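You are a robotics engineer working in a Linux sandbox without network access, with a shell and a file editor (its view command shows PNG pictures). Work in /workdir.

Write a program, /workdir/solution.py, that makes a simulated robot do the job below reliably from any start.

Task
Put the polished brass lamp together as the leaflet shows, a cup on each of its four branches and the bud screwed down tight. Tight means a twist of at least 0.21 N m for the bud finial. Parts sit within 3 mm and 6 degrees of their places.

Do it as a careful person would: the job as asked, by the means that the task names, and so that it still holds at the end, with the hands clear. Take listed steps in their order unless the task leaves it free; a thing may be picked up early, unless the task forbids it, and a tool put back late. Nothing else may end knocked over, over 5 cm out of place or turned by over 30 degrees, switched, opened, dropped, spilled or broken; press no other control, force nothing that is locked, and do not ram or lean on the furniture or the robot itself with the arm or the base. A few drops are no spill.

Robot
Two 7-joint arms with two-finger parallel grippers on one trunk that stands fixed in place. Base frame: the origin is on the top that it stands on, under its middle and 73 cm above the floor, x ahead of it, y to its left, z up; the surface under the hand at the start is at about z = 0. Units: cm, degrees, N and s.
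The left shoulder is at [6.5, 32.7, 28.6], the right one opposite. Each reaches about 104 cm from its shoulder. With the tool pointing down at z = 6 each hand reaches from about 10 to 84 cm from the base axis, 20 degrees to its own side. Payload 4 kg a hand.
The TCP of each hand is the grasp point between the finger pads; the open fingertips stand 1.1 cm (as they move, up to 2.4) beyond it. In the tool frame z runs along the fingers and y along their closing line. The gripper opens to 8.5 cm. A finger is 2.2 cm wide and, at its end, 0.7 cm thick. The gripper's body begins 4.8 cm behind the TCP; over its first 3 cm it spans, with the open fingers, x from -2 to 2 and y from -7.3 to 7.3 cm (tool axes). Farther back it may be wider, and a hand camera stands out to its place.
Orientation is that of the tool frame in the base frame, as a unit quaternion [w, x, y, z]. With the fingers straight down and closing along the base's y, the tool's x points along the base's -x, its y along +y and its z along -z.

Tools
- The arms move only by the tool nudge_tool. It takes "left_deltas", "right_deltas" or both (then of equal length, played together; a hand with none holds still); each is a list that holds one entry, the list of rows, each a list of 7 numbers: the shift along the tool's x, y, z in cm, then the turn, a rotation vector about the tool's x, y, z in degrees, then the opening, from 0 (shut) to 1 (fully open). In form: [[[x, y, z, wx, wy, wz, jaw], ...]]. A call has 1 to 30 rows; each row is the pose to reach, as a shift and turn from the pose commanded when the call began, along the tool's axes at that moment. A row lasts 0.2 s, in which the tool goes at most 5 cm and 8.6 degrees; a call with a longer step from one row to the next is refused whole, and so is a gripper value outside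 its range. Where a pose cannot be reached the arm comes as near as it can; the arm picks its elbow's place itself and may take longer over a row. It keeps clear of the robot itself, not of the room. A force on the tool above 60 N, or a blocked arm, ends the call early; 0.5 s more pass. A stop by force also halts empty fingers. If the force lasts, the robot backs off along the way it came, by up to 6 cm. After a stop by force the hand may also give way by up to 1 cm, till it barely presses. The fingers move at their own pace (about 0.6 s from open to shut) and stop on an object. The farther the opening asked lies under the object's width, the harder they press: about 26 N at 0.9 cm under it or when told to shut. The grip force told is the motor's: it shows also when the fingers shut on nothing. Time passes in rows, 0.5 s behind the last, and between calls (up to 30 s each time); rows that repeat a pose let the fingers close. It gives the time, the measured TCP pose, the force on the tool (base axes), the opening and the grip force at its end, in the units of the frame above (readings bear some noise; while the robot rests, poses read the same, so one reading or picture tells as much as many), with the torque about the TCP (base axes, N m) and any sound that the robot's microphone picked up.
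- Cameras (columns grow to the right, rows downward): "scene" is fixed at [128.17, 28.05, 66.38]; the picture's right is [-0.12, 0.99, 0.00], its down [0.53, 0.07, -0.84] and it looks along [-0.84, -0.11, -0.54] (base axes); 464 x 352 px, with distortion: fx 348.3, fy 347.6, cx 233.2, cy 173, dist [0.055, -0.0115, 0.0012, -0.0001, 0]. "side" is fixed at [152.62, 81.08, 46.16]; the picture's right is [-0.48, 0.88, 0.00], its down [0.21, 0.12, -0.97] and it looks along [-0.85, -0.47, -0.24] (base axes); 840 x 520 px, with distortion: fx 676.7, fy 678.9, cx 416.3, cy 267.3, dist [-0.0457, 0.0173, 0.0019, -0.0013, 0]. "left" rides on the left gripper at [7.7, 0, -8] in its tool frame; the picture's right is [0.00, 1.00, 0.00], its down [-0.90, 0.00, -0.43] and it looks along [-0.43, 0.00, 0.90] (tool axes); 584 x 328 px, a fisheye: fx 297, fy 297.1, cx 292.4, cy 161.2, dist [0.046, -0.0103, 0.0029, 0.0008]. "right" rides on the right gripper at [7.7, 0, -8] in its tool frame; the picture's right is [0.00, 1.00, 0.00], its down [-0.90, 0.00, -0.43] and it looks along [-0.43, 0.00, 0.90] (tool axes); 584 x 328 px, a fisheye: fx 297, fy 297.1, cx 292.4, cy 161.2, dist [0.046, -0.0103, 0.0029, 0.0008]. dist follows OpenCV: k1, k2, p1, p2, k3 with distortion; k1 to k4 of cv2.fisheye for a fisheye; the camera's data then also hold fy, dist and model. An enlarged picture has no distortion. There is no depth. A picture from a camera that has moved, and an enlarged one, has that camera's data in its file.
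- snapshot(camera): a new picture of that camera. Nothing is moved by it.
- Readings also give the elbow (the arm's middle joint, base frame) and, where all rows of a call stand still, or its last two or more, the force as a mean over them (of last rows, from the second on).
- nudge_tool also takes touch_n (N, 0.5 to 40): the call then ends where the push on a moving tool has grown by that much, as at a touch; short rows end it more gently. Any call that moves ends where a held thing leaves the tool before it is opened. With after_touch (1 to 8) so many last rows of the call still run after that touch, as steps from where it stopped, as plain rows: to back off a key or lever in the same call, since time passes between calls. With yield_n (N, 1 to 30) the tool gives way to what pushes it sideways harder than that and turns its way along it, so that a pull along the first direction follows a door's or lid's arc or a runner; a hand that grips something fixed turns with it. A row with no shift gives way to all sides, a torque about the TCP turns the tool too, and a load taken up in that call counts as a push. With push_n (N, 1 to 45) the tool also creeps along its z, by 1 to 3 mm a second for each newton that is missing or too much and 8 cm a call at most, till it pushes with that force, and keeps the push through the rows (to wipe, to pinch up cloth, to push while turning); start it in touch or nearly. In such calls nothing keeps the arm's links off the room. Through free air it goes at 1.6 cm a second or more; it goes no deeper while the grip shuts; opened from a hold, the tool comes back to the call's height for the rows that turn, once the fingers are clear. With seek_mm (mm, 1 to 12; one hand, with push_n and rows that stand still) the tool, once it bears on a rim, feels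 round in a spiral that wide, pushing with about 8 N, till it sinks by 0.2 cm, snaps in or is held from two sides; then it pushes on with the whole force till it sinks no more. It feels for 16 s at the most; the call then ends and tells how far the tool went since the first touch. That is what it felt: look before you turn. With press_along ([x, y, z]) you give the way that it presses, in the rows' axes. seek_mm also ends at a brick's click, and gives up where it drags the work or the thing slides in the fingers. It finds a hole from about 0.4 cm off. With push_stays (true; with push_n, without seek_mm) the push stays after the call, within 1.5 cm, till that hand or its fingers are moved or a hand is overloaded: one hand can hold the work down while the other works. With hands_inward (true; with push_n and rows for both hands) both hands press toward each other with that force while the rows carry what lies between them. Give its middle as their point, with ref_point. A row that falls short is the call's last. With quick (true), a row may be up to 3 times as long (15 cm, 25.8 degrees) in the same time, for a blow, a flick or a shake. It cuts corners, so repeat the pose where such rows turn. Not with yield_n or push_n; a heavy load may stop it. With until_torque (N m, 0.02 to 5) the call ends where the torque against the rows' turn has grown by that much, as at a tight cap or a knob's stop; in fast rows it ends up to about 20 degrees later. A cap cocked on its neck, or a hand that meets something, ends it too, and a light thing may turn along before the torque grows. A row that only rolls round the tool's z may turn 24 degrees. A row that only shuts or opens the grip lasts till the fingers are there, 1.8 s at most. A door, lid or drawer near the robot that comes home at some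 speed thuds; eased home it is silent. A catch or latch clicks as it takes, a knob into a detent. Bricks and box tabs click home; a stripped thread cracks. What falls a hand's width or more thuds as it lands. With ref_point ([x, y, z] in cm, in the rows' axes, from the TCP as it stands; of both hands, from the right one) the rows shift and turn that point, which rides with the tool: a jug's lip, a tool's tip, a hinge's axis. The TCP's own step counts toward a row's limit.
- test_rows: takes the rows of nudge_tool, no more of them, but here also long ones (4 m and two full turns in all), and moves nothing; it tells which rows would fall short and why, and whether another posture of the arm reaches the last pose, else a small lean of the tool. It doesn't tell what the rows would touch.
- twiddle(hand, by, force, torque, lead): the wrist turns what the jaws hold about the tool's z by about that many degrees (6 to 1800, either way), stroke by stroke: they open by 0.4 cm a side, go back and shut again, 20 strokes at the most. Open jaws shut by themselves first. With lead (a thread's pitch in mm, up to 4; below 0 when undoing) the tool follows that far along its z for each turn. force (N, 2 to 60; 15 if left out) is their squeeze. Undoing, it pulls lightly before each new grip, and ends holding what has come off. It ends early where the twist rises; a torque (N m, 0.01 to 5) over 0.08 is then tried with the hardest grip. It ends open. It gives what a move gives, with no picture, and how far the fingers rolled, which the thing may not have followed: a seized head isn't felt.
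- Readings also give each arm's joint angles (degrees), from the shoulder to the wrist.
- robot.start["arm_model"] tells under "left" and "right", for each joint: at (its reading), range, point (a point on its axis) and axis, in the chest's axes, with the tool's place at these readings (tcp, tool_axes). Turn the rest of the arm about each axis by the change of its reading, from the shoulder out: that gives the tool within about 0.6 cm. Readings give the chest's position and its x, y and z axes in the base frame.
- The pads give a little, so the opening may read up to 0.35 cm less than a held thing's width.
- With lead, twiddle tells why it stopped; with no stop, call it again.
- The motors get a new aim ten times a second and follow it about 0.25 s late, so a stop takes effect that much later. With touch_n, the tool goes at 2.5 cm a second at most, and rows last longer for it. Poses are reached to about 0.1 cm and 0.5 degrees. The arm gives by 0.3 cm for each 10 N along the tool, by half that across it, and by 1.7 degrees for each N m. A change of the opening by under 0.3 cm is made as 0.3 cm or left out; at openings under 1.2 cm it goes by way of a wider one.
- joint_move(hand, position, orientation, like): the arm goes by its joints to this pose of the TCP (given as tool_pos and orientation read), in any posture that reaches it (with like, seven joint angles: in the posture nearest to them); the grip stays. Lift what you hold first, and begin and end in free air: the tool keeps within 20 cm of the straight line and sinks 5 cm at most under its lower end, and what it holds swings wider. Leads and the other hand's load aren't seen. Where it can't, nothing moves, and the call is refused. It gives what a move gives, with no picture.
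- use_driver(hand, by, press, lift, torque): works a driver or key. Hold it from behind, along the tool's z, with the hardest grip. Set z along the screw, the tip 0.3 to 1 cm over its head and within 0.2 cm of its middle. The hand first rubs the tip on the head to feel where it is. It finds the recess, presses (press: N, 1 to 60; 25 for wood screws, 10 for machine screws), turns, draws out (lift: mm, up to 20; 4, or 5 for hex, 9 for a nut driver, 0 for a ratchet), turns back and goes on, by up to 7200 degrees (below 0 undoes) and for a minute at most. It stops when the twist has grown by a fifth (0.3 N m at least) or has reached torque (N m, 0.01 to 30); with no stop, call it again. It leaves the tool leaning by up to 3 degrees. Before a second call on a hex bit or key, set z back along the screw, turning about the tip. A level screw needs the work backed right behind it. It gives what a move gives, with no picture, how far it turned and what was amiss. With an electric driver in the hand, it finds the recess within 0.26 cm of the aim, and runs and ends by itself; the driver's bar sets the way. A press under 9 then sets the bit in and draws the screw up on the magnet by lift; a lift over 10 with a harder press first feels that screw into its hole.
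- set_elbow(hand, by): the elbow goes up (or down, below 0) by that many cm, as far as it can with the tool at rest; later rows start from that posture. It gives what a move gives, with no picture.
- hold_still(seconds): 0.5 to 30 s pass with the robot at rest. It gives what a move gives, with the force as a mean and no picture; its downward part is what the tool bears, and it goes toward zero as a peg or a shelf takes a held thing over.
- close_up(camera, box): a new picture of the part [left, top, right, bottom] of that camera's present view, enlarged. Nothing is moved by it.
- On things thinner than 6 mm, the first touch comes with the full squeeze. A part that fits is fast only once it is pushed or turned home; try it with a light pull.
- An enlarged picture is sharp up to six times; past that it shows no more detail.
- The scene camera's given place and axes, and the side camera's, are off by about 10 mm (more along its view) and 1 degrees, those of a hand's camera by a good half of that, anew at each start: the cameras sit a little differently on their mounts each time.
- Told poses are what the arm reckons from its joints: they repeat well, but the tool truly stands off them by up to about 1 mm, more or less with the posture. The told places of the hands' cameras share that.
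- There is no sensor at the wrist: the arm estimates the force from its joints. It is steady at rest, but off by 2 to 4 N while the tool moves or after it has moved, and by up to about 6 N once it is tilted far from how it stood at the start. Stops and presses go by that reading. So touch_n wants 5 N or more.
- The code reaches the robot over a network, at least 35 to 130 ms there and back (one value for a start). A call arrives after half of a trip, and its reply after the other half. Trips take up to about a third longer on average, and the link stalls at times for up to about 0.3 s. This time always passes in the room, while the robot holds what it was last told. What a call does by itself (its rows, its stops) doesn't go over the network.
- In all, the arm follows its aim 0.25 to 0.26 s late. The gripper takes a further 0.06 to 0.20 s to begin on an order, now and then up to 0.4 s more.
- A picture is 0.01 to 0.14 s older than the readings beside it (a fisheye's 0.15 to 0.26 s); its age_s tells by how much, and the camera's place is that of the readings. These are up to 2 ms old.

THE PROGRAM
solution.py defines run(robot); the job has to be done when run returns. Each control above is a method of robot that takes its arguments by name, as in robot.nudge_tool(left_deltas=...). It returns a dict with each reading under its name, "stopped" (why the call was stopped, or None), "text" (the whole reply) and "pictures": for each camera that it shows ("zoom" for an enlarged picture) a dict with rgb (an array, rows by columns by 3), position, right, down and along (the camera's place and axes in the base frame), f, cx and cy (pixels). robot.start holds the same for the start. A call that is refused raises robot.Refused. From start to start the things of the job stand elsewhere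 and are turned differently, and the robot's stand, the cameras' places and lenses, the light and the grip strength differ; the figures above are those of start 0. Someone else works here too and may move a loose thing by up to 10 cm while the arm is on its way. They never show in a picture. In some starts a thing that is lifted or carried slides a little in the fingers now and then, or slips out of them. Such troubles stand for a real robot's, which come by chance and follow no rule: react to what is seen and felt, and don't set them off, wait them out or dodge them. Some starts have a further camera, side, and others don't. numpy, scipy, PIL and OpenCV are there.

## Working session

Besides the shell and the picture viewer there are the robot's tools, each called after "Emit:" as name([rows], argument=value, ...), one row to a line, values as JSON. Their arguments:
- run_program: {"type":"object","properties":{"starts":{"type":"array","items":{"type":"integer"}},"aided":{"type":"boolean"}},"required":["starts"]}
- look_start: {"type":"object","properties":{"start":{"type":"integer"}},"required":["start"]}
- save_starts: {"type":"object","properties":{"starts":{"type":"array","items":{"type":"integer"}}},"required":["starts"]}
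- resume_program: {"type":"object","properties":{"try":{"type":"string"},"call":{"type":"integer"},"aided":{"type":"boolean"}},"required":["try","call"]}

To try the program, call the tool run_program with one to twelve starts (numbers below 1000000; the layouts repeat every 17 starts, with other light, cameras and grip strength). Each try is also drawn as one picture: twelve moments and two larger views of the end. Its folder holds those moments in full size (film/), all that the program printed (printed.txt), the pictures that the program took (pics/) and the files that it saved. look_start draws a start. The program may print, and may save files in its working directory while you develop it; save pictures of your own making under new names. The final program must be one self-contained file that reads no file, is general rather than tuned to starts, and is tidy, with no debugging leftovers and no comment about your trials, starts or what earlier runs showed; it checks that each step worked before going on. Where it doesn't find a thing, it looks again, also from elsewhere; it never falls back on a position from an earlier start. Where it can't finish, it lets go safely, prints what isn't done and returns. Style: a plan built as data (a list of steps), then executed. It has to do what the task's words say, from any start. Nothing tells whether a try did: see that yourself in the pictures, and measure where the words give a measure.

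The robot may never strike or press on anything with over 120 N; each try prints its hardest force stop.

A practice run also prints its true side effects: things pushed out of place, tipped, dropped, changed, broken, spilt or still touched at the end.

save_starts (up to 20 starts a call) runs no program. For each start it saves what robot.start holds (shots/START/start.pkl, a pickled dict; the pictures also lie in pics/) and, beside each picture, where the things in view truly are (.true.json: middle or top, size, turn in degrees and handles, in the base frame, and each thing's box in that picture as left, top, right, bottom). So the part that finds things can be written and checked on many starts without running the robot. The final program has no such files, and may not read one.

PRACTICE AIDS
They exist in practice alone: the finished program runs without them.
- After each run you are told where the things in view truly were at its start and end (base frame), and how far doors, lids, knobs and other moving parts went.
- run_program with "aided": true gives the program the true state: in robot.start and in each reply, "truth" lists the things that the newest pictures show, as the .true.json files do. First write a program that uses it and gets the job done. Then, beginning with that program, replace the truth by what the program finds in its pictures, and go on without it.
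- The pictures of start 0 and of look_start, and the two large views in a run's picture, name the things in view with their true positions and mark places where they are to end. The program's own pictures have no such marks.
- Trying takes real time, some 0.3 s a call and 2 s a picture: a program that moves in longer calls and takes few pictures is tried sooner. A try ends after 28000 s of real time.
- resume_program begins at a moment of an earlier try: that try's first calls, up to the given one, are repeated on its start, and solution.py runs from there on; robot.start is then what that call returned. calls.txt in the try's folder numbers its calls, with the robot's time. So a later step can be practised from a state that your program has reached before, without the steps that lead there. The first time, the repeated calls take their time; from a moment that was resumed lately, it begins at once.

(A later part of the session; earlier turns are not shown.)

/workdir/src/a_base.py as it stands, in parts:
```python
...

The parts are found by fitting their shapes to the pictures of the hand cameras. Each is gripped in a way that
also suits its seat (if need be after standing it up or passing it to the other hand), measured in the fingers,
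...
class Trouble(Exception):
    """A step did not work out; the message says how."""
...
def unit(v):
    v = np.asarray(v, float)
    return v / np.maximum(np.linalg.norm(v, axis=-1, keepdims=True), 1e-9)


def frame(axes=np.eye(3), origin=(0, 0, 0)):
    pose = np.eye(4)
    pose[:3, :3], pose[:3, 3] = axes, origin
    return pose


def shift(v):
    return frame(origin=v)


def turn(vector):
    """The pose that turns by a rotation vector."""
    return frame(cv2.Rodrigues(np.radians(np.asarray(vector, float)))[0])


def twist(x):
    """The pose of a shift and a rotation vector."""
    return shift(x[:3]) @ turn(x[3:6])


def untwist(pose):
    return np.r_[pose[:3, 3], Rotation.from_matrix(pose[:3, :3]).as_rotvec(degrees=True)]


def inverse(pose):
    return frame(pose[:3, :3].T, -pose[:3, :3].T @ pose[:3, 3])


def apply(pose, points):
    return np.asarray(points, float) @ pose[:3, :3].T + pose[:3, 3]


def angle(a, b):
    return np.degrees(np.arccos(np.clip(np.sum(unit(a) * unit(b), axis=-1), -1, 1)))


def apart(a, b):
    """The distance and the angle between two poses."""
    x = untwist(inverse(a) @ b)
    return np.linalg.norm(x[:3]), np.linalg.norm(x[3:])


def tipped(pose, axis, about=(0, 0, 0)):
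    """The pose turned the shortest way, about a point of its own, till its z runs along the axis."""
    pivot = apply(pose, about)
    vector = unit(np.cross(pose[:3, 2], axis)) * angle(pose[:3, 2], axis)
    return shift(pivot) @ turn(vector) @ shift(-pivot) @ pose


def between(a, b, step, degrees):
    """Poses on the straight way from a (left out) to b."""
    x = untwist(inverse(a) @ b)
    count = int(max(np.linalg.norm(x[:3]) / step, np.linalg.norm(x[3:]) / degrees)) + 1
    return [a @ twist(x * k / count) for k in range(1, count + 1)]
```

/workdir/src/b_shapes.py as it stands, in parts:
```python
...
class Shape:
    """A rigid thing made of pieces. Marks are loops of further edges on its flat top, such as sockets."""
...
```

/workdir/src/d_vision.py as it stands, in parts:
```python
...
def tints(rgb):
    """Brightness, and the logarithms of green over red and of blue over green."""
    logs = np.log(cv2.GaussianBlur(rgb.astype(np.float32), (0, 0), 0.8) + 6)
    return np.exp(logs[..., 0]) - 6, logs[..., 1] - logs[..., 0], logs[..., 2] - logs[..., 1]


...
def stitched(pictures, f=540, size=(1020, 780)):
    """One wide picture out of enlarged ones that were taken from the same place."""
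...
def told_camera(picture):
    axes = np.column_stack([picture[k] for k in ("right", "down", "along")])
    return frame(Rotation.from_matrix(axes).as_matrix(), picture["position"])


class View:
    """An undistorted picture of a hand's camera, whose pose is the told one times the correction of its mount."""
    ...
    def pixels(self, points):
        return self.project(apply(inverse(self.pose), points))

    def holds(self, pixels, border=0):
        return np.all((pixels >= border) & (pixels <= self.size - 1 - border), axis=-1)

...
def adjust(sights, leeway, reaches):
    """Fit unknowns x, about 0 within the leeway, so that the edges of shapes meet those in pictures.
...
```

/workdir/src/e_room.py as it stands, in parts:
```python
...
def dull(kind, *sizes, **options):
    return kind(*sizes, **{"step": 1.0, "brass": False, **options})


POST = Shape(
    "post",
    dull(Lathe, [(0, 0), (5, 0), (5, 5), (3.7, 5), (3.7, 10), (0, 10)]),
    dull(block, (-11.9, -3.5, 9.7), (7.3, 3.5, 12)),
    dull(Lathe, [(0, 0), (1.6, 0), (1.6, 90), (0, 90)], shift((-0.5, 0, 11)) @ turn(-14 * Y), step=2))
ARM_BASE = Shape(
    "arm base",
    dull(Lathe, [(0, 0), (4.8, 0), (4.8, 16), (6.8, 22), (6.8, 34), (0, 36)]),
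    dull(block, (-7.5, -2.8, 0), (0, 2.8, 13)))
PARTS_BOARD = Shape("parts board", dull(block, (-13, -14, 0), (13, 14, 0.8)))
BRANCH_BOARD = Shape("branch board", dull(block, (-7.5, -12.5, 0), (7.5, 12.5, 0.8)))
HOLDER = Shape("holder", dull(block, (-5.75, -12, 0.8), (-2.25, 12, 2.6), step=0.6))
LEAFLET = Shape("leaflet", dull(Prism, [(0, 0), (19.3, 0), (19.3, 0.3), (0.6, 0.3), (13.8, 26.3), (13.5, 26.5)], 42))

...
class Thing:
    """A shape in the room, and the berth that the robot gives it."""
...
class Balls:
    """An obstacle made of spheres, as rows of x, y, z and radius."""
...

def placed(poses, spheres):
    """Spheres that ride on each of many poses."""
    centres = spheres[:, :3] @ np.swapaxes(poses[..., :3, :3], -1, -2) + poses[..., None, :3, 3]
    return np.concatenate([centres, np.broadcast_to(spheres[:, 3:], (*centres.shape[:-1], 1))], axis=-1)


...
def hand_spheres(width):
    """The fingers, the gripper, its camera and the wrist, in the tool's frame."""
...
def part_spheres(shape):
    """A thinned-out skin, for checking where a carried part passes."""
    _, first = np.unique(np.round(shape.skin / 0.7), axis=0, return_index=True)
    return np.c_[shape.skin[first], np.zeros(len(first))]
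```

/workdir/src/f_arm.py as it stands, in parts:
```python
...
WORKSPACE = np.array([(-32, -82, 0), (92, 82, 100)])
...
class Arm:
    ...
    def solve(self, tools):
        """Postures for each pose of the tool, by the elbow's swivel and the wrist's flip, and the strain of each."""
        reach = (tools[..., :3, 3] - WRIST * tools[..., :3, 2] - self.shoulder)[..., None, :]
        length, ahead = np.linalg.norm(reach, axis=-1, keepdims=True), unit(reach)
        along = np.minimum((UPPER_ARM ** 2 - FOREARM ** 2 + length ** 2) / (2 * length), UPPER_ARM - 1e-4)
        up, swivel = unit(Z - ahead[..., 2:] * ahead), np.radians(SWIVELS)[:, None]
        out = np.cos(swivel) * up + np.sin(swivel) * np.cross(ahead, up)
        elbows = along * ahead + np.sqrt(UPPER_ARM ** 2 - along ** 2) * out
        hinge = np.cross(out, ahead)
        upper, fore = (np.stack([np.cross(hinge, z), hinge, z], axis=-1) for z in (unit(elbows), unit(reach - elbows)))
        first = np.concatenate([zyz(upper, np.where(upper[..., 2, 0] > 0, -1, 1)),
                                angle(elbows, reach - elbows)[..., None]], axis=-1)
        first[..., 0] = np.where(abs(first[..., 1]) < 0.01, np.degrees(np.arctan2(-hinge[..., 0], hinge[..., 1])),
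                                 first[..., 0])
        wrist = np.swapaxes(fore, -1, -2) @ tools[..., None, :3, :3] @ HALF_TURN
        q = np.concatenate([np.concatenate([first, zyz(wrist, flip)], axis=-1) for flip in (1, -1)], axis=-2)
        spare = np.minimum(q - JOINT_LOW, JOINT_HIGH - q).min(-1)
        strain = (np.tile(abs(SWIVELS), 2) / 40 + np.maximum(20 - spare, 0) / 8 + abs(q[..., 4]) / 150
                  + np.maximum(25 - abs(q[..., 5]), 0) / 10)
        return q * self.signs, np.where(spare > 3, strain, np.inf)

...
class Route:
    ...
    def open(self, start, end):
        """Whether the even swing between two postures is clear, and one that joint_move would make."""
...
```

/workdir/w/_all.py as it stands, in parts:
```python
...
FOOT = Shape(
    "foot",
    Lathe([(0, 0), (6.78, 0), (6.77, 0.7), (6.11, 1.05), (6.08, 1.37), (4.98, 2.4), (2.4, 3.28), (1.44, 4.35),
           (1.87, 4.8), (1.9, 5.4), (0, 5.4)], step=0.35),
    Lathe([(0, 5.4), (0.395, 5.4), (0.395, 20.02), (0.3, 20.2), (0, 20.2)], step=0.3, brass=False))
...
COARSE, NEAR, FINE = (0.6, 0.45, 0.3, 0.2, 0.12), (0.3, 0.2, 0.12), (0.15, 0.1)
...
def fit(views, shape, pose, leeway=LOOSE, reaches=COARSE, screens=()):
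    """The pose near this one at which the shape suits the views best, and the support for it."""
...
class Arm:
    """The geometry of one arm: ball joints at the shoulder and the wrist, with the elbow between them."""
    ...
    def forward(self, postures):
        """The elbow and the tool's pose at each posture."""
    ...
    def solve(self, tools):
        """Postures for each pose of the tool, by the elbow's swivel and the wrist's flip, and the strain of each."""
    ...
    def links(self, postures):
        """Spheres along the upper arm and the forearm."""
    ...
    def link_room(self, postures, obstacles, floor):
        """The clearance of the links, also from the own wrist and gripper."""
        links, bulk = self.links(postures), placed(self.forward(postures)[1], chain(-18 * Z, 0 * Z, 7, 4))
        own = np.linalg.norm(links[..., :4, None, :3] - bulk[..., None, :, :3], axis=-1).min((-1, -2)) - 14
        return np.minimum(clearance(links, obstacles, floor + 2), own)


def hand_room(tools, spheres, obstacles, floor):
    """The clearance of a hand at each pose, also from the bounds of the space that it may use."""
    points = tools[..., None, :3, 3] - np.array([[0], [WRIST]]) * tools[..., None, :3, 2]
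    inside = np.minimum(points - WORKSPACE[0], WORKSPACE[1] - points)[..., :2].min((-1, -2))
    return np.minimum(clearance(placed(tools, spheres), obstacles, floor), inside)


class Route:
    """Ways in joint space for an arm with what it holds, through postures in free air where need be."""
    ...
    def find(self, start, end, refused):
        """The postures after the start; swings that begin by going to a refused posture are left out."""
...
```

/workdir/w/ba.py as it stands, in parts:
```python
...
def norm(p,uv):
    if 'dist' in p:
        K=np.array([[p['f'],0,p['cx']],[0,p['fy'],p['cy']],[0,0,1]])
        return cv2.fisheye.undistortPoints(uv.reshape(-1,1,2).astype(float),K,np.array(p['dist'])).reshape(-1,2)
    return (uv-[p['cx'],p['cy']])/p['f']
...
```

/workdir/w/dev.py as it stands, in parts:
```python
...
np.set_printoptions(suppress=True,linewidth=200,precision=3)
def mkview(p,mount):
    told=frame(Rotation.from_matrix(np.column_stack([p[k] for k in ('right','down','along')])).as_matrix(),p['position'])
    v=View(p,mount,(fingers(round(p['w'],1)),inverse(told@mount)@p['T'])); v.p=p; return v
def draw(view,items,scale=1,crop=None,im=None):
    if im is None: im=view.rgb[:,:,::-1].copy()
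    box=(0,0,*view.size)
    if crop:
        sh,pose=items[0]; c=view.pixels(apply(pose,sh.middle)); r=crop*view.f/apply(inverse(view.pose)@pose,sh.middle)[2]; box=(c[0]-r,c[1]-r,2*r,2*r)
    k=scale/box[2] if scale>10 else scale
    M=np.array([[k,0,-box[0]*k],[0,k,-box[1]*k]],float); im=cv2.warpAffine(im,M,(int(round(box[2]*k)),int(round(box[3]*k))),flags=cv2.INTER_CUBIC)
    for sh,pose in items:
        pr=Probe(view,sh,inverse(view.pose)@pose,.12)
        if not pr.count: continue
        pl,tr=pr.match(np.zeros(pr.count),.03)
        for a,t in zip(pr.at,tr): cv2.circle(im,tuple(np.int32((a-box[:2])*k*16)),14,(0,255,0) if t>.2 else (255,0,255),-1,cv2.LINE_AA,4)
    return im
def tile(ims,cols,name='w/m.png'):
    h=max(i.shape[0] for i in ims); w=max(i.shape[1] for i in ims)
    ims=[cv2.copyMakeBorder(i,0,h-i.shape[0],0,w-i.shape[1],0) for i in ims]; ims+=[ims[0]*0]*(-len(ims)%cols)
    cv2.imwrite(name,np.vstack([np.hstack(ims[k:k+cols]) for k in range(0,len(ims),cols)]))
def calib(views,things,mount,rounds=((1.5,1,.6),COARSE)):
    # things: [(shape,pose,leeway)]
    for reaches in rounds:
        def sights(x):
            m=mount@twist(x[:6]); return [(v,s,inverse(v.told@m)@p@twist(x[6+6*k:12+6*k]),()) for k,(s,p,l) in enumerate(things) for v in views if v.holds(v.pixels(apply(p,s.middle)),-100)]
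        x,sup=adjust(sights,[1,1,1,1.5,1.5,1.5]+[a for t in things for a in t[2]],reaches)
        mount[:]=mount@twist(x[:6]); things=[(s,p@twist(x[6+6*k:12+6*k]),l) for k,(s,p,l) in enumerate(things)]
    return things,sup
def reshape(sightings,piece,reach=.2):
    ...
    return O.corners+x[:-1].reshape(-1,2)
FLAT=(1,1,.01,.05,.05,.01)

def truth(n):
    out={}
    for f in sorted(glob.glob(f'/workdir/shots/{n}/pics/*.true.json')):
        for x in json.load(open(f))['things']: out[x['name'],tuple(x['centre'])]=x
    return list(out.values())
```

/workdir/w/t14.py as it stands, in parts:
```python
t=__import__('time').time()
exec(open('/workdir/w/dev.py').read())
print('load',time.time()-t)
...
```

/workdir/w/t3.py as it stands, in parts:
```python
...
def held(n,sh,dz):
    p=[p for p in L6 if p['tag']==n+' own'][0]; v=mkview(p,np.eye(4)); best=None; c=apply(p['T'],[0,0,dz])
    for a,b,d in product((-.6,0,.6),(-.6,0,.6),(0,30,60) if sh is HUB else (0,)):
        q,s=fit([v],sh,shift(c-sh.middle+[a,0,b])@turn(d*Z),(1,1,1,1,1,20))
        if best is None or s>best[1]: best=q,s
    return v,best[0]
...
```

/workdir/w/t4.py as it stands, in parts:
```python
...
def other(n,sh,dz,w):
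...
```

```bash
cd /workdir; python - <<'E'
s=open('src/f_arm.py').read()
a=s.index('        first[..., 0] = np.where'); b=s.index('        wrist = np.swapaxes')
s=s[:a]+s[b:]
open('src/f_arm.py','w').write(s)
E
cat > src/h_find.py <<'E'
# -------------------------------------------------------------------------------------------------- finding

FLAT = (2, 2, 0.02, 0.1, 0.1, 8)     # the leeway of a thing that stands on the table
WIDE = (2.5, 1.6, 1, 0.6, 0.35)


def chart(view, layer, height, low, size, cell):
    """A layer of a view as it would lie on a level plane; columns run along x and rows along y."""
    plane = np.array([(cell, 0, low[0]), (0, cell, low[1]), (0, 0, height), (0, 0, 1)])
    lens = np.array([(view.f, 0, view.centre[0]), (0, view.f, view.centre[1]), (0, 0, 1)])
    return cv2.warpPerspective(layer, lens @ (inverse(view.pose) @ plane)[:3], tuple(map(int, size)),
                               flags=cv2.WARP_INVERSE_MAP | cv2.INTER_LINEAR)


class Plan:
    """The table from above: how often the views show wood, red, white or brass at each spot."""
    CELL = 0.5

    def __init__(self, views):
        size, self.votes = (WORKSPACE[1] - WORKSPACE[0])[:2] / self.CELL, 0
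        for view in views:
            red, green, blue = tints(view.rgb)
            white = (abs(green) < 0.12) & (abs(blue) < 0.15) & (red > 150)
            layers = [(abs(green + 0.33) < 0.14) & (abs(blue + 0.3) < 0.14) & (red > 45),
                      (blue - green > 0.45) & (red > 50), white, (blue < -0.55) & (red > 45)]
            self.votes += chart(view, np.dstack(layers).astype(np.float32), 0.8, WORKSPACE[0], size, self.CELL)

    def places(self, shape, worth, yaws, depth=np.inf):
        """Likely poses, the best first, of a footprint whose colours have this worth, and the opposite around it."""
        values = np.float32(self.votes @ worth / (self.votes @ np.abs(worth) + 0.5))
        steps = np.arange(-60, 61) * self.CELL
        grid, found = np.dstack([*np.meshgrid(steps, steps), np.full((121, 121), 0.15)]), []
        for yaw in yaws:
            points = apply(turn(-yaw * Z), grid)
            distance = shape.distance(points)
            inside, around = ((low < distance) & (distance <= high) & (points[..., 0] < depth)
                              for low, high in ((-np.inf, 0.05), (0.5, 3)))
            scores = cv2.filter2D(values, -1, np.float32(inside / inside.sum() - around / around.sum()),
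                                  borderType=cv2.BORDER_CONSTANT)
            _, score, _, cell = cv2.minMaxLoc(scores)
            found.append((score, shift(WORKSPACE[0] + np.r_[cell, 0] * self.CELL) @ turn(yaw * Z)))
        return [pose for score, pose in sorted(found, key=lambda entry: -entry[0]) if score > 0.6]

    def blank(self, thing):
        y, x = np.indices(self.votes.shape[:2]) * self.CELL
        self.votes[thing.distance(WORKSPACE[0] + np.dstack([x, y, 0 * x + 0.15])) < 0.5] = 0


def seeing(views, thing):
    return [view for view in views if view.holds(view.pixels(thing.middle), -thing.shape.radius * 5)]


def find_fixtures(views, screens):
    """The foot, the leaflet and the boards, as far as the views show them."""
    plan, found = Plan(views), []
    for shape, worth, yaws, depth in ((FOOT, (-1, -1, 0, 1), [0], np.inf), (LEAFLET, (-1, -1, 1, 0), range(0, 360, 4), 6),
                                      (PARTS_BOARD, (-1, 1, 0, 0), range(0, 180, 4), np.inf),
                                      (BRANCH_BOARD, (-1, 1, 0, 0), range(0, 360, 4), np.inf)):
        hiding = [(thing.shape, thing.pose) for thing in screens + found]
        fits = [fit(seeing(views, Thing(shape, pose)), shape, pose, FLAT, WIDE, hiding)
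                for pose in plan.places(shape, np.array(worth), yaws, depth)[:4]]
        if fits:
            print(shape.name, [round(f[1],2) for f in fits])
            found.append(Thing(shape, max(fits, key=lambda entry: entry[1])[0]))
            plan.blank(found[-1])
    return found


E
python - <<'E'
s=open('/workdir/src/e_room.py').read()
s=s.replace('''BRANCH_BOARD = Shape("branch board", dull(block, (-7.5, -12.5, 0), (7.5, 12.5, 0.8)))
HOLDER = Shape("holder", dull(block, (-5.75, -12, 0.8), (-2.25, 12, 2.6), step=0.6))
''','''BRANCH_BOARD = Shape("branch board", dull(block, (-7.5, -12.5, 0), (7.5, 12.5, 0.8)),
                     dull(block, (-5.75, -12, 0.8), (-2.25, 12, 2.6), step=0.6))
''')
open('/workdir/src/e_room.py','w').write(s)
s=open('/workdir/w/dev.py').read()
a=s.index('def mkview'); b=s.index('def draw')
s=s[:a]+'''class Stub:
    def __init__(s,camera,width=8.5): s.camera=camera; s.mount=np.eye(4); s.width=width
def mkview(p,hand):
    hand.width=p['w']; v=View(p,hand); v.p=p; return v
def oldlog(n):
    L=pickle.load(open(f'/workdir/runs/009_start{n}/log.pkl','rb')); S=[p for p in L if p['tag']=='station']
    hands={p['side']:Stub(inverse(p['T'])@told_camera(p)) for p in S}
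    return [mkview(stitched([S[k+j] for j in (0,3,4,7,1,2,5,6)]),hands[S[k]['side']]) for k in range(0,len(S),8)],hands
def pp(pose): return '(%.2f %.2f %.2f) yaw %.1f tilt %.1f'%(*pose[:3,3],np.degrees(np.arctan2(pose[1,0],pose[0,0])),angle(pose[:3,2],Z))
'''+s[b:]
s=s.replace("FLAT=(1,1,.01,.05,.05,.01)\n","")
s=s.replace("""def calib(views,things,mount,rounds=((1.5,1,.6),COARSE)):""","""def calib(views,things,hands,rounds=((1.5,1,.6),COARSE)):""")
s=s.replace("""            m=mount@twist(x[:6]); return [(v,s,inverse(v.told@m)@p@twist(x[6+6*k:12+6*k]),()) for k,(s,p,l) in enumerate(things) for v in views if v.holds(v.pixels(apply(p,s.middle)),-100)]
        x,sup=adjust(sights,[1,1,1,1.5,1.5,1.5]+[a for t in things for a in t[2]],reaches)
        mount[:]=mount@twist(x[:6]); things=[(s,p@twist(x[6+6*k:12+6*k]),l) for k,(s,p,l) in enumerate(things)]""",
"""            x=x.reshape(-1,6); m={h:h.mount@twist(y) for h,y in zip(hands,x)}; P=[p@twist(y) for (s,p,l),y in zip(things,x[len(hands):])]
            return [(v,s,inverse(v.told@m[v.hand])@P[k],()) for k,(s,p,l) in enumerate(things) for v in views if v.holds(v.pixels(apply(p,s.middle)),-100)]
        x,sup=adjust(sights,[1,1,1,1.5,1.5,1.5]*len(hands)+[a for t in things for a in t[2]],reaches); x=x.reshape(-1,6)
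        for h,y in zip(hands,x): h.mount=h.mount@twist(y)
        things=[(s,p@twist(y),l) for (s,p,l),y in zip(things,x[len(hands):])]""")
open('/workdir/w/dev.py','w').write(s)
E
cat > w/t15.py <<'E'
exec(open('/workdir/w/dev.py').read())
ims=[]
for n in (10,14):
    V,hands=oldlog(n); t=time.time()
    scr=[Thing(POST,np.eye(4),1)]+[Thing(ARM_BASE,shift((6,y,0)),1) for y in (33,-33)]
    F=find_fixtures(V,scr); print(time.time()-t)
    th,sup=calib(V,[(f.shape,f.pose,FLAT) for f in F],list(hands.values())); print(sup,[untwist(h.mount) for h in hands.values()])
    for s,p,l in th: print(s.name,pp(p))
    print([(x['name'],x['centre'],x['size'],x['yaw']) for x in truth(n) if x['name'] in('lamp foot','lamp parts board','brass lamp leaflet')])
    for k in ((1,3) if n==10 else (1,5)): ims.append(draw(V[k],[(s,p) for s,p,l in th]+[(t.shape,t.pose) for t in scr],.95))
tile(ims,2)
E
python w/t15.py
```

```text
foot [np.float64(0.35)]
leaflet [np.float64(0.23), np.float64(0.22), np.float64(0.09), np.float64(0.25)]
parts board [np.float64(0.41), np.float64(0.41), np.float64(0.42), np.float64(0.43)]
branch board [np.float64(0.11), np.float64(0.11), np.float64(0.11), np.float64(0.11)]
1.936842441558838
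0.4403646033753764 [array([-0.463, -0.234, -0.721, -0.792,  0.603, -0.494]), array([ 0.214, -0.147,  0.303,  0.177,  0.029,  0.065])]
foot (32.00 -17.30 0.02) yaw 0.1 tilt 0.0
leaflet (51.21 -45.17 0.00) yaw 0.8 tilt 0.1
parts board (30.39 -44.67 -0.00) yaw 90.1 tilt 0.0
branch board (26.05 12.41 -0.00) yaw -171.7 tilt 0.0
[('lamp foot', [32.1, -17.6, 10.1], [13.6, 13.6, 20.2], 108.0), ('lamp parts board', [30.5, -45.0, 0.4], [26.0, 28.0, 0.8], -90.0), ('brass lamp leaflet', [59.6, -45.5, 13.3], [42.0, 19.3, 26.5], -88.0)]
foot [np.float64(0.21)]
leaflet [np.float64(0.25), np.float64(0.25), np.float64(0.26), np.float64(0.25)]
parts board [np.float64(0.25), np.float64(0.26), np.float64(0.24), np.float64(0.26)]
branch board [np.float64(0.14), np.float64(0.14), np.float64(0.13), np.float64(0.14)]
1.9355287551879883
0.47465354049911634 [array([ 1.135, -0.161, -0.379, -0.352, -1.009, -0.33 ]), array([-0.063, -0.352, -0.381,  0.049, -0.379, -0.695])]
foot (25.30 11.83 -0.00) yaw -0.0 tilt 0.1
leaflet (35.28 49.45 0.00) yaw 137.2 tilt 0.0
parts board (47.05 31.72 -0.01) yaw 26.9 tilt 0.0
branch board (12.34 -10.77 -0.01) yaw -44.7 tilt 0.0
[('lamp foot', [25.1, 12.6, 10.1], [13.6, 13.6, 20.2], 17.0), ('brass lamp leaflet', [28.3, 56.4, 13.3], [42.0, 19.3, 26.5], 47.0), ('lamp parts board', [46.9, 32.6, 0.4], [26.0, 28.0, 0.8], 27.0)]
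```

View /workdir/w/m.png

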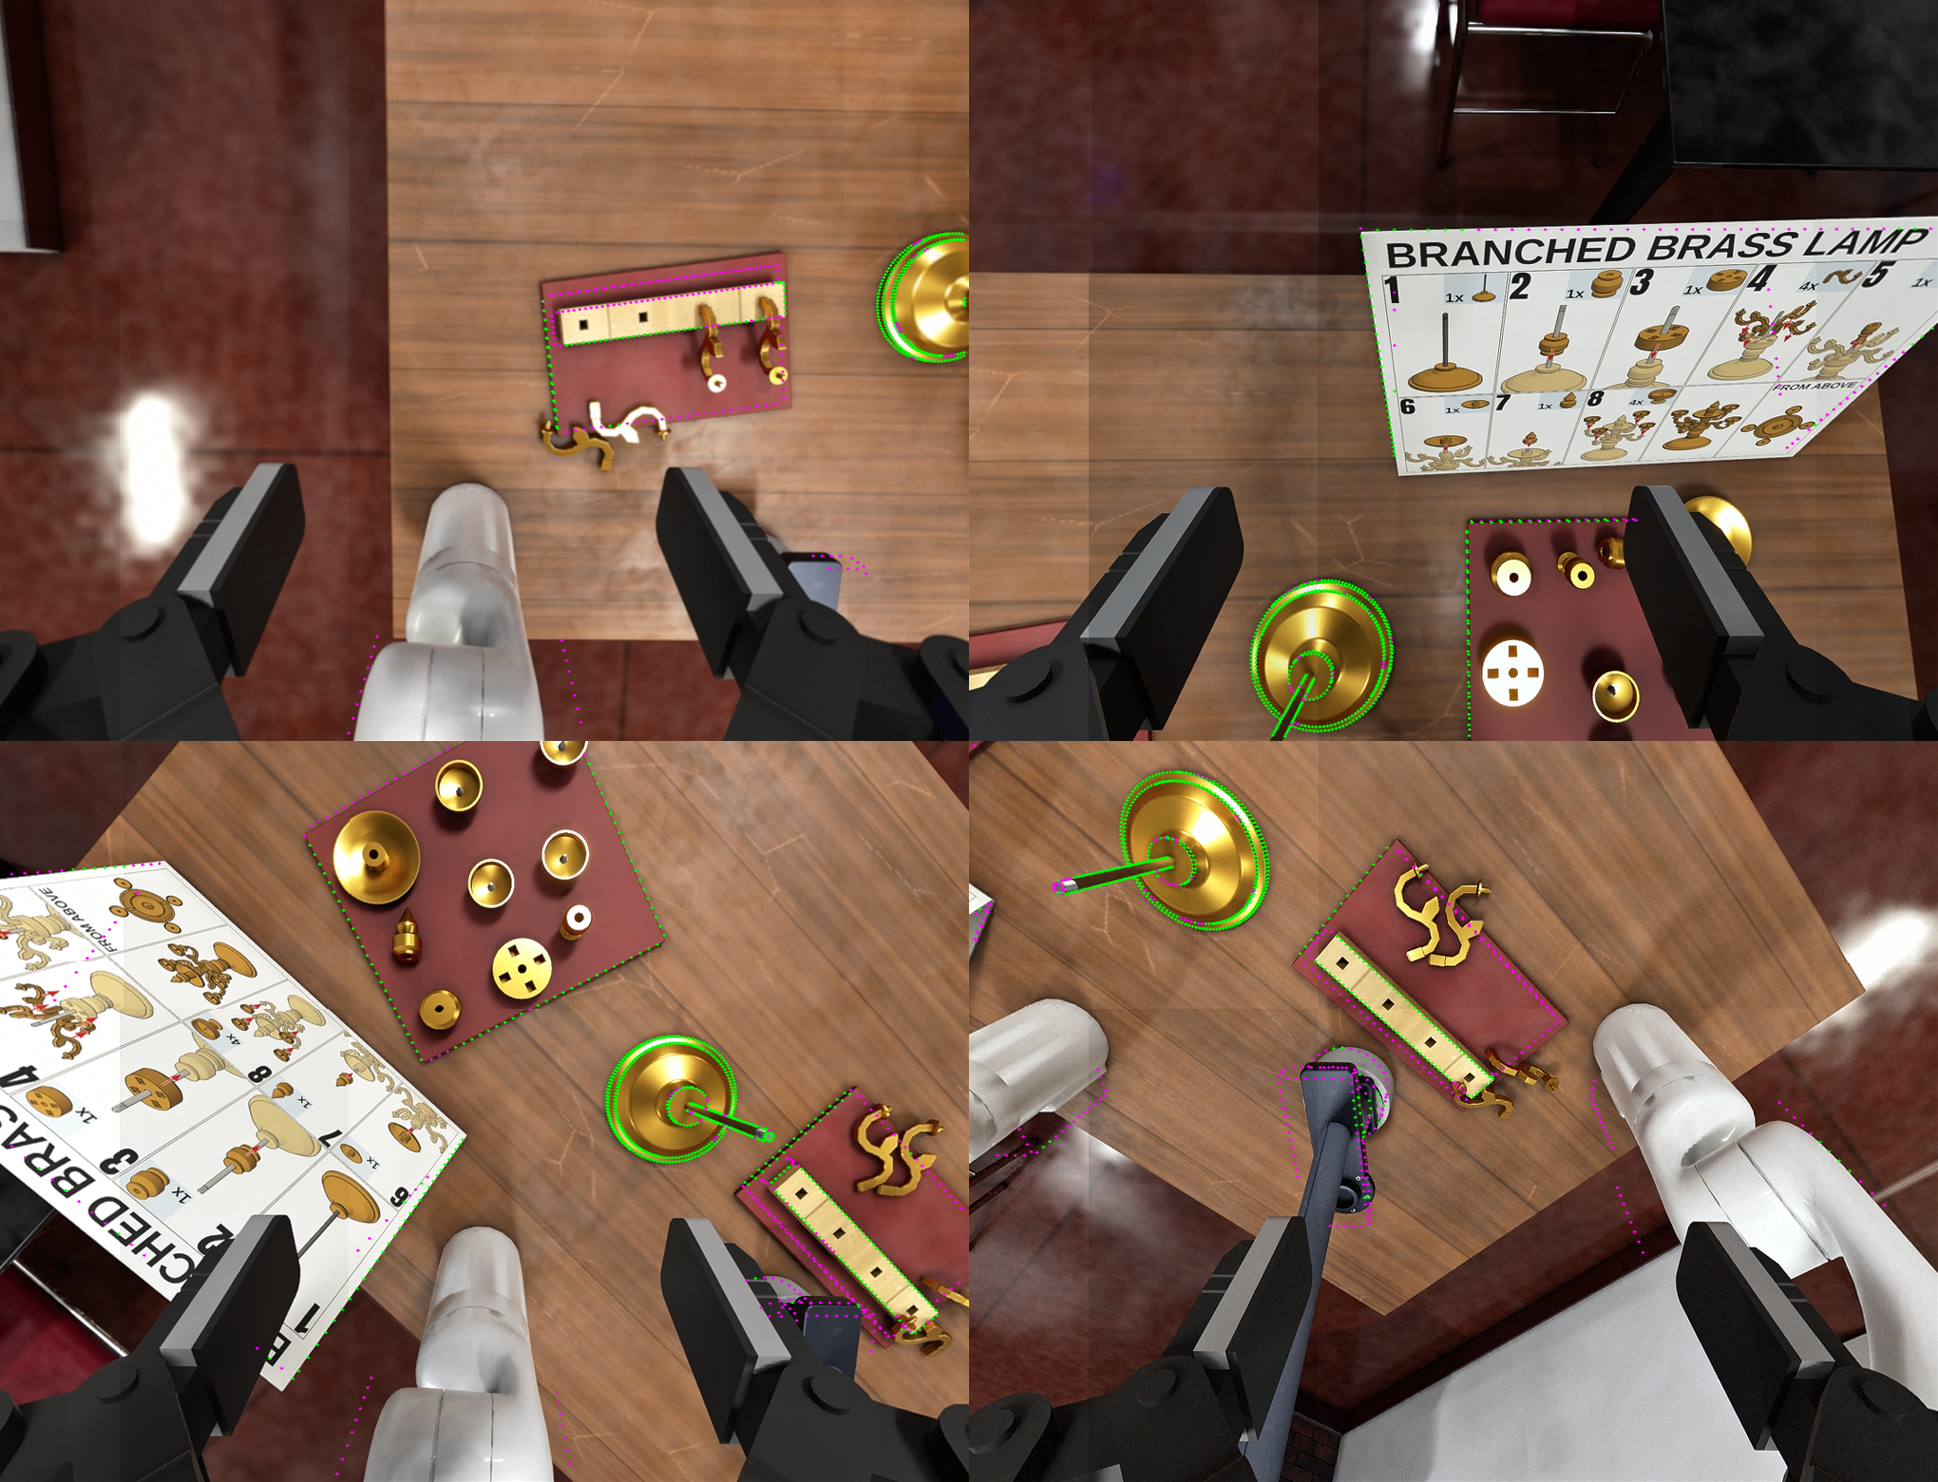

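```bash
cd /workdir; python - <<'E'
s=open('src/e_room.py').read()
s=s.replace('[(0, 0), (19.3, 0), (19.3, 0.3), (0.6, 0.3), (13.8, 26.3), (13.5, 26.5)], 42','[(0, 0), (19.3, 0), (13.5, 26.5)], 42')
s=s.replace('dull(block, (-7.5, -12.5, 0), (7.5, 12.5, 0.8))','dull(block, (-8, -13, 0), (8, 13, 0.8))')
s=s.replace('''def placed(poses''','''class Scene:
    """What is known to stand on the table. Until it has been looked over, the hands stay above a high floor."""

    def __init__(self):
        self.stand = [Thing(POST, np.eye(4), 1), *(Thing(ARM_BASE, shift((6, y, 0)), 1.5) for y in (33, -33))]
        self.fixtures, self.lamp, self.loose = [], [], []
        self.floor = 29

    def things(self, *without):
        return [thing for thing in self.stand + self.fixtures + self.lamp + self.loose if thing not in without]


def placed(poses''')
open('src/e_room.py','w').write(s)
s=open('src/h_find.py').read()
s=s.replace("            print(shape.name, [round(f[1],2) for f in fits])\n","")
open('src/h_find.py','w').write(s)
E
cat > src/g_hand.py <<'E'
# ---------------------------------------------------------------------------------------------------- hands

OPEN = 8.53


def facing(direction, top):
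    """Axes whose z runs along the direction and whose x leans toward top."""
    z = unit(direction)
    y = unit(np.cross(z, top))
    return frame(np.column_stack([np.cross(y, z), y, z]))


def bearing(azimuth, slant):
    """The unit vector that leans from straight up by the slant."""
    return (turn(azimuth * Z) @ turn(slant * Y))[:3, 2]


class Hand:
    """One arm with its gripper and camera."""

    def __init__(self, robot, side, scene):
        self.robot, self.side, self.scene, self.arm, self.other = robot, side, scene, Arm(side), None
        self.read(robot.start)
        self.lens = robot.start["pictures"][side]
        self.camera, self.mount = inverse(self.pose) @ told_camera(self.lens), np.eye(4)
        self.aim, self.opening, self.settled = self.pose, OPEN, True
        self.held, self.hold = None, None       # the thing in the fingers, and its pose in the tool's frame

    def read(self, reply):
        w, *xyz = reply[f"{self.side}_orientation"]
        self.pose = frame(Rotation.from_quat([*xyz, w]).as_matrix(), reply[f"{self.side}_tool_pos"])
        self.posture = np.array(reply[f"{self.side}_joint angles"], float)
        self.width, self.force = reply[f"{self.side}_grip_width"], np.array(reply[f"{self.side}_wrist_force"], float)

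    def note(self, reply, aim):
        """Take in the reply to a move. Where the tool did not get to its aim, it goes on from where it is."""
        self.read(reply)
        distance, degrees = apart(aim, self.pose)
        self.aim = self.pose if reply["stopped"] or distance > 0.25 or degrees > 1 else aim
        self.settled = False
        if self.held:
            self.held.pose = self.pose @ self.hold
        return reply

    # Moving

    def glide(self, poses, **options):
        """Lead the tool through the poses, a row each. Tells whether it got through."""
        for k in range(0, len(poses), 30):
            back, rows = inverse(self.aim), poses[k:k + 30]
            deltas = [[*untwist(back @ pose).tolist(), float(np.clip(self.opening / OPEN, 0, 1))] for pose in rows]
            reply = self.note(self.robot.nudge_tool(**{f"{self.side}_deltas": [deltas]}, **options), rows[-1])
            if reply["stopped"] or not close(self.pose, rows[-1], 1, 4):
                return False
        return True

    def slide(self, goal, step=2.5, **options):
        return self.glide(between(self.aim, goal, step, 3 * step), **options)

    def settle(self, goal, within=0.04):
        """Work off what the joints' friction leaves of a short move."""
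        for _ in range(3):
            if close(self.pose, goal, within, 0.3):
                return
            self.slide(self.aim @ inverse(self.pose) @ goal)

    def set_fingers(self, opening):
        self.opening = opening
        self.glide([self.aim] * 2)

    def spheres(self):
        """The hand with what it holds, in the tool's frame."""
        own = hand_spheres(round(self.width, 1))
        return np.concatenate([own, placed(self.hold, part_spheres(self.held.shape))]) if self.held else own

    def body(self, berth=3.0):
        """The whole arm, as an obstacle to the other one."""
        return Balls(np.concatenate([placed(self.pose, self.spheres()), self.arm.links(self.posture)]), berth)

    def obstacles(self):
        return [*self.scene.things(self.held, self.other.held), self.other.body()]

    def postures(self, tools, obstacles=None, margin=Route.MARGIN):
        """For each pose of the tool the best clear posture, and its cost (infinite where there is none)."""
        obstacles = self.obstacles() if obstacles is None else obstacles
        options, strain = self.arm.solve(tools)
        strain[hand_room(tools, self.spheres(), obstacles, self.scene.floor) < margin] = np.inf
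        fair = np.isfinite(strain)
        strain[fair] += np.where(self.arm.link_room(options[fair], obstacles, self.scene.floor) < margin, np.inf, 0)
        costs = strain + abs(options - self.posture).max(-1) / 150
        return options[np.arange(len(tools)), costs.argmin(1)], costs.min(1)

    def travel(self, posture):
        """Swing the arm to a posture, clear of all that is known."""
        refused = []
        while len(refused) < 6:
            for stop in Route(self.arm, self.spheres(), self.obstacles(), self.scene.floor).find(
                    self.posture, posture, refused):
                tool = self.arm.forward(stop)[1]
                x, y, z, w = Rotation.from_matrix(tool[:3, :3]).as_quat().tolist()
                try:
                    reply = self.robot.joint_move(hand=self.side, position=tool[:3, 3].tolist(),
                                                  orientation=[w, x, y, z], like=stop.tolist())
                except self.robot.Refused:
                    refused.append(stop)
                    break
                if self.note(reply, tool)["stopped"]:
                    raise Trouble(f"the {self.side} arm was stopped on its way: {reply['stopped']}")
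            else:
                return
        raise Trouble(f"the {self.side} arm refuses every way")

    def visit(self, tools):
        """Go to the most convenient of these poses. Tells whether any was clear."""
        postures, costs = self.postures(np.array(tools))
        if np.isfinite(costs.min()):
            self.travel(postures[costs.argmin()])
        return np.isfinite(costs.min())

    def park(self):
        """Get out of the other arm's way."""
        place = np.array([24, 54 * self.arm.outward, 46])
        if np.linalg.norm(self.pose[:3, 3] - place) > 3 and not self.visit(
                [shift(place) @ facing(-Z, bearing(yaw, 90)) for yaw in range(0, 360, 30)]):
            raise Trouble(f"the {self.side} arm has no room to park")

    # Looking

    def looking(self, target, direction, distance, top):
        """The tool's pose at which the camera, off from the target in this direction, looks at it."""
        eye = shift(target + distance * unit(direction)) @ facing(-np.asarray(direction, float), top) @ turn(90 * Z)
        return eye @ inverse(self.camera @ self.mount)

    def zoom(self, box):
        if not self.settled:
            self.read(self.robot.hold_still(seconds=0.5))
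            self.settled = True
        return self.robot.close_up(camera=self.side, box=[int(v) for v in box])["pictures"]["zoom"]

    def look(self, target, size):
        """An enlarged view of so many cm around a point."""
        ray, lens = apply(inverse(self.pose @ self.camera @ self.mount), target), self.lens
        off = np.radians(angle(ray, Z))
        middle = (lens["cx"], lens["cy"]) + unit(ray[:2]) * lens["f"] * off * np.polyval(
            [*lens["dist"][::-1], 1], off ** 2)
        half, frame_size = max(lens["f"] * size / 2 / np.linalg.norm(ray), 30), np.array(lens["rgb"].shape[1::-1])
        middle = np.clip(middle, 0, frame_size)
        return View(self.zoom([*np.maximum(middle - half, 0), *np.minimum(middle + half, frame_size)]), self)

    def panorama(self):
        height, width = self.lens["rgb"].shape[:2]
        columns = (0.09 * width, 0.52 * width), (0.48 * width, 0.91 * width)
        rows = (0, 0.6 * height), (0.4 * height, height)
        return View(stitched([self.zoom((left, top, right, bottom))
                              for top, bottom in rows[::-1] for left, right in columns]), self)


E
python - <<'E'
s=open('/workdir/src/a_base.py').read()
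s=s.replace('''def tipped(''','''def close(a, b, distance, degrees):
    return bool(np.all(np.less_equal(apart(a, b), (distance, degrees))))


def tipped(''')
open('/workdir/src/a_base.py','w').write(s)
E
cat > src/i_survey.py <<'E'
# --------------------------------------------------------------------------------------------------- survey

# Where the left camera stands and what it looks at; the right one does the same in the mirror.
STATIONS = [((52, 28, 55), (58, 30, 0)), ((32, 32, 55), (24, 32, 0)), ((30, 14, 55), (-4, 14, 0))]


def look_over(hand, stations):
    """Wide views from those of the stations that the hand can reach."""
    views = []
    hand.other.park()
    for eye, target in np.multiply(stations, (1, hand.arm.outward, 1)):
        if hand.visit([hand.looking(target, eye - target, np.linalg.norm(eye - target), X)]):
            views.append(hand.panorama())
    return views


def look_around(hand, foot, count=4):
    """Views of the foot from sides and with rolls that differ as much as the arm allows."""
    hand.other.park()
    target = apply(foot.pose, 7 * Z)
    tools = np.array([hand.looking(target, bearing(azimuth, slant), 31, bearing(azimuth + roll, 90) + 0.1 * Z)
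                      for azimuth, slant, roll in product(range(0, 360, 20), (25, 45), (90, 135, 180, 225, 270))])
    turns, views = Rotation.from_matrix(tools[:, :3, :3]), []
    for _ in range(count):
        postures, costs = hand.postures(tools)
        for view in views:
            difference = np.degrees((Rotation.from_matrix(view.tool[:3, :3]).inv() * turns).magnitude())
            costs += np.maximum(70 - difference, 0) / 15 + np.maximum(45 - angle(tools[:, :3, 2], view.tool[:3, 2]), 0) / 15
        if np.isfinite(costs.min()):
            hand.travel(postures[costs.argmin()])
            views.append(hand.look(target, 28))
    return views


E
cat > w/devtail.py <<'E'
# ---- development logging (not part of the final program)
import pickle as _pk, time as _tm
np.set_printoptions(suppress=True, linewidth=200, precision=2)
_LOG=[]; _T0=_tm.time(); TAG=['']
_vi=View.__init__
def _vinit(self,picture,hand):
    _vi(self,picture,hand); self.n=len(_LOG)
    _LOG.append(dict({k:v for k,v in picture.items() if k!='rgb'},png=cv2.imencode('.jpg',picture['rgb'][:,:,::-1],[cv2.IMWRITE_JPEG_QUALITY,98,cv2.IMWRITE_JPEG_SAMPLING_FACTOR,cv2.IMWRITE_JPEG_SAMPLING_FACTOR_444])[1],side=hand.side,w=hand.width,T=hand.pose,q=hand.posture,camera=hand.camera,mount=hand.mount,tag=TAG[0],
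        things=[(t.shape.name,t.pose) for t in hand.scene.things()],held=hand.held and (hand.held.shape.name,hand.hold)))
View.__init__=_vinit
def _save(): _pk.dump(_LOG,open('log.pkl','wb'))
def _pp(p): return '(%.2f %.2f %.2f) z[%.2f %.2f %.2f] x[%.2f %.2f %.2f]'%(*p[:3,3],*p[:3,2],*p[:3,0])
class _Robot:
    def __init__(s,r): s._r=r; s.start=r.start; s.Refused=r.Refused; s.n=0
    def __getattr__(s,name):
        f=getattr(s._r,name)
        def g(**kw):
            s.n+=1
            try: r=f(**kw)
            except Exception as e:
                print('   #%d'%s.n,name,'REFUSED',e,{k:np.round(v,1).tolist() if isinstance(v,list) and name=='joint_move' else '' for k,v in kw.items()}); raise
            if name not in('close_up','snapshot','hold_still','test_rows'):
                side=kw.get('hand') or ('left' if 'left_deltas' in kw else 'right'); o={k:v for k,v in kw.items() if k not in('hand','position','orientation','like') and 'deltas' not in k}
                extra=np.round(kw[side+'_deltas'][0][-1],2).tolist() if name=='nudge_tool' else ''
                if name=='joint_move': extra='q %s dq %.0f'%(np.round(r[side+'_joint angles']).astype(int).tolist(),abs(np.array(r[side+'_joint angles'])-kw['like']).max())
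                known=('clock','left','right','chest'); rest=' | '.join(l for l in r['text'].split('\n') if l and not l.startswith(known))
                print('   #%d %.0fs'%(s.n,r['clock']),name[:5],side[0],extra,o or '','->',r[side+'_tool_pos'],'F',r[side+'_wrist_force'],'w',r[side+'_grip_width'],rest[:400])
            s.last=r; return r
        return g
E
cat > w/e6.py <<'E'
def run(robot):
    robot=_Robot(robot); scene=Scene(); L,R=Hand(robot,'left',scene),Hand(robot,'right',scene); L.other,R.other=R,L
    try:
        for h in (L,R): h.slide(shift(max(36-h.pose[2,3],0)*Z)@h.aim,4)
        TAG[0]='station'
        views=look_over(L,STATIONS)+look_over(R,STATIONS)
        F=find_fixtures(views,scene.stand)
        for f in F: f.berth=2; print(f.shape.name,_pp(f.pose))
        scene.fixtures=F; scene.floor=9; TAG[0]='foot'
        look_around(R,F[0]); look_around(L,F[0])
    finally:
        _save(); print('real',_tm.time()-_T0,'cpu',_tm.process_time())
E
cat > w/build.sh <<'E'
#!/bin/bash
# build.sh [experiment file]: development build with logging; build.sh final: the final program
cd /workdir
if [ "$1" == final ]; then cat src/[a-z]_*.py > solution.py; else cat src/[a-z]_*.py w/devtail.py $1 > solution.py; fi
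python -c "import ast;ast.parse(open('/workdir/solution.py').read())" && wc -l solution.py
E
chmod +x w/build.sh; w/build.sh w/e6.py
cat > w/t16.py <<'E'
exec(open('/workdir/w/dev.py').read())
import types
s=pickle.load(open('/workdir/shots/5/start.pkl','rb')); rb=types.SimpleNamespace(start=s); sc=Scene(); L,R=Hand(rb,'left',sc),Hand(rb,'right',sc); L.other,R.other=R,L
T=L.looking(np.array([58,30,0]),np.array([-6,-2,55]),55,X); print(T,T@L.camera)
E
python w/t16.py
```

```text
1055 solution.py
[[ 0.851  0.001  0.526 49.686]
 [-0.019 -0.999  0.032 28.413]
 [ 0.526 -0.037 -0.85  43.833]
 [ 0.     0.     0.     1.   ]] [[ 0.    -0.994  0.108 52.039]
 [-0.999  0.004  0.036 28.013]
 [-0.036 -0.108 -0.993 54.64 ]
 [ 0.     0.     0.     1.   ]]
```

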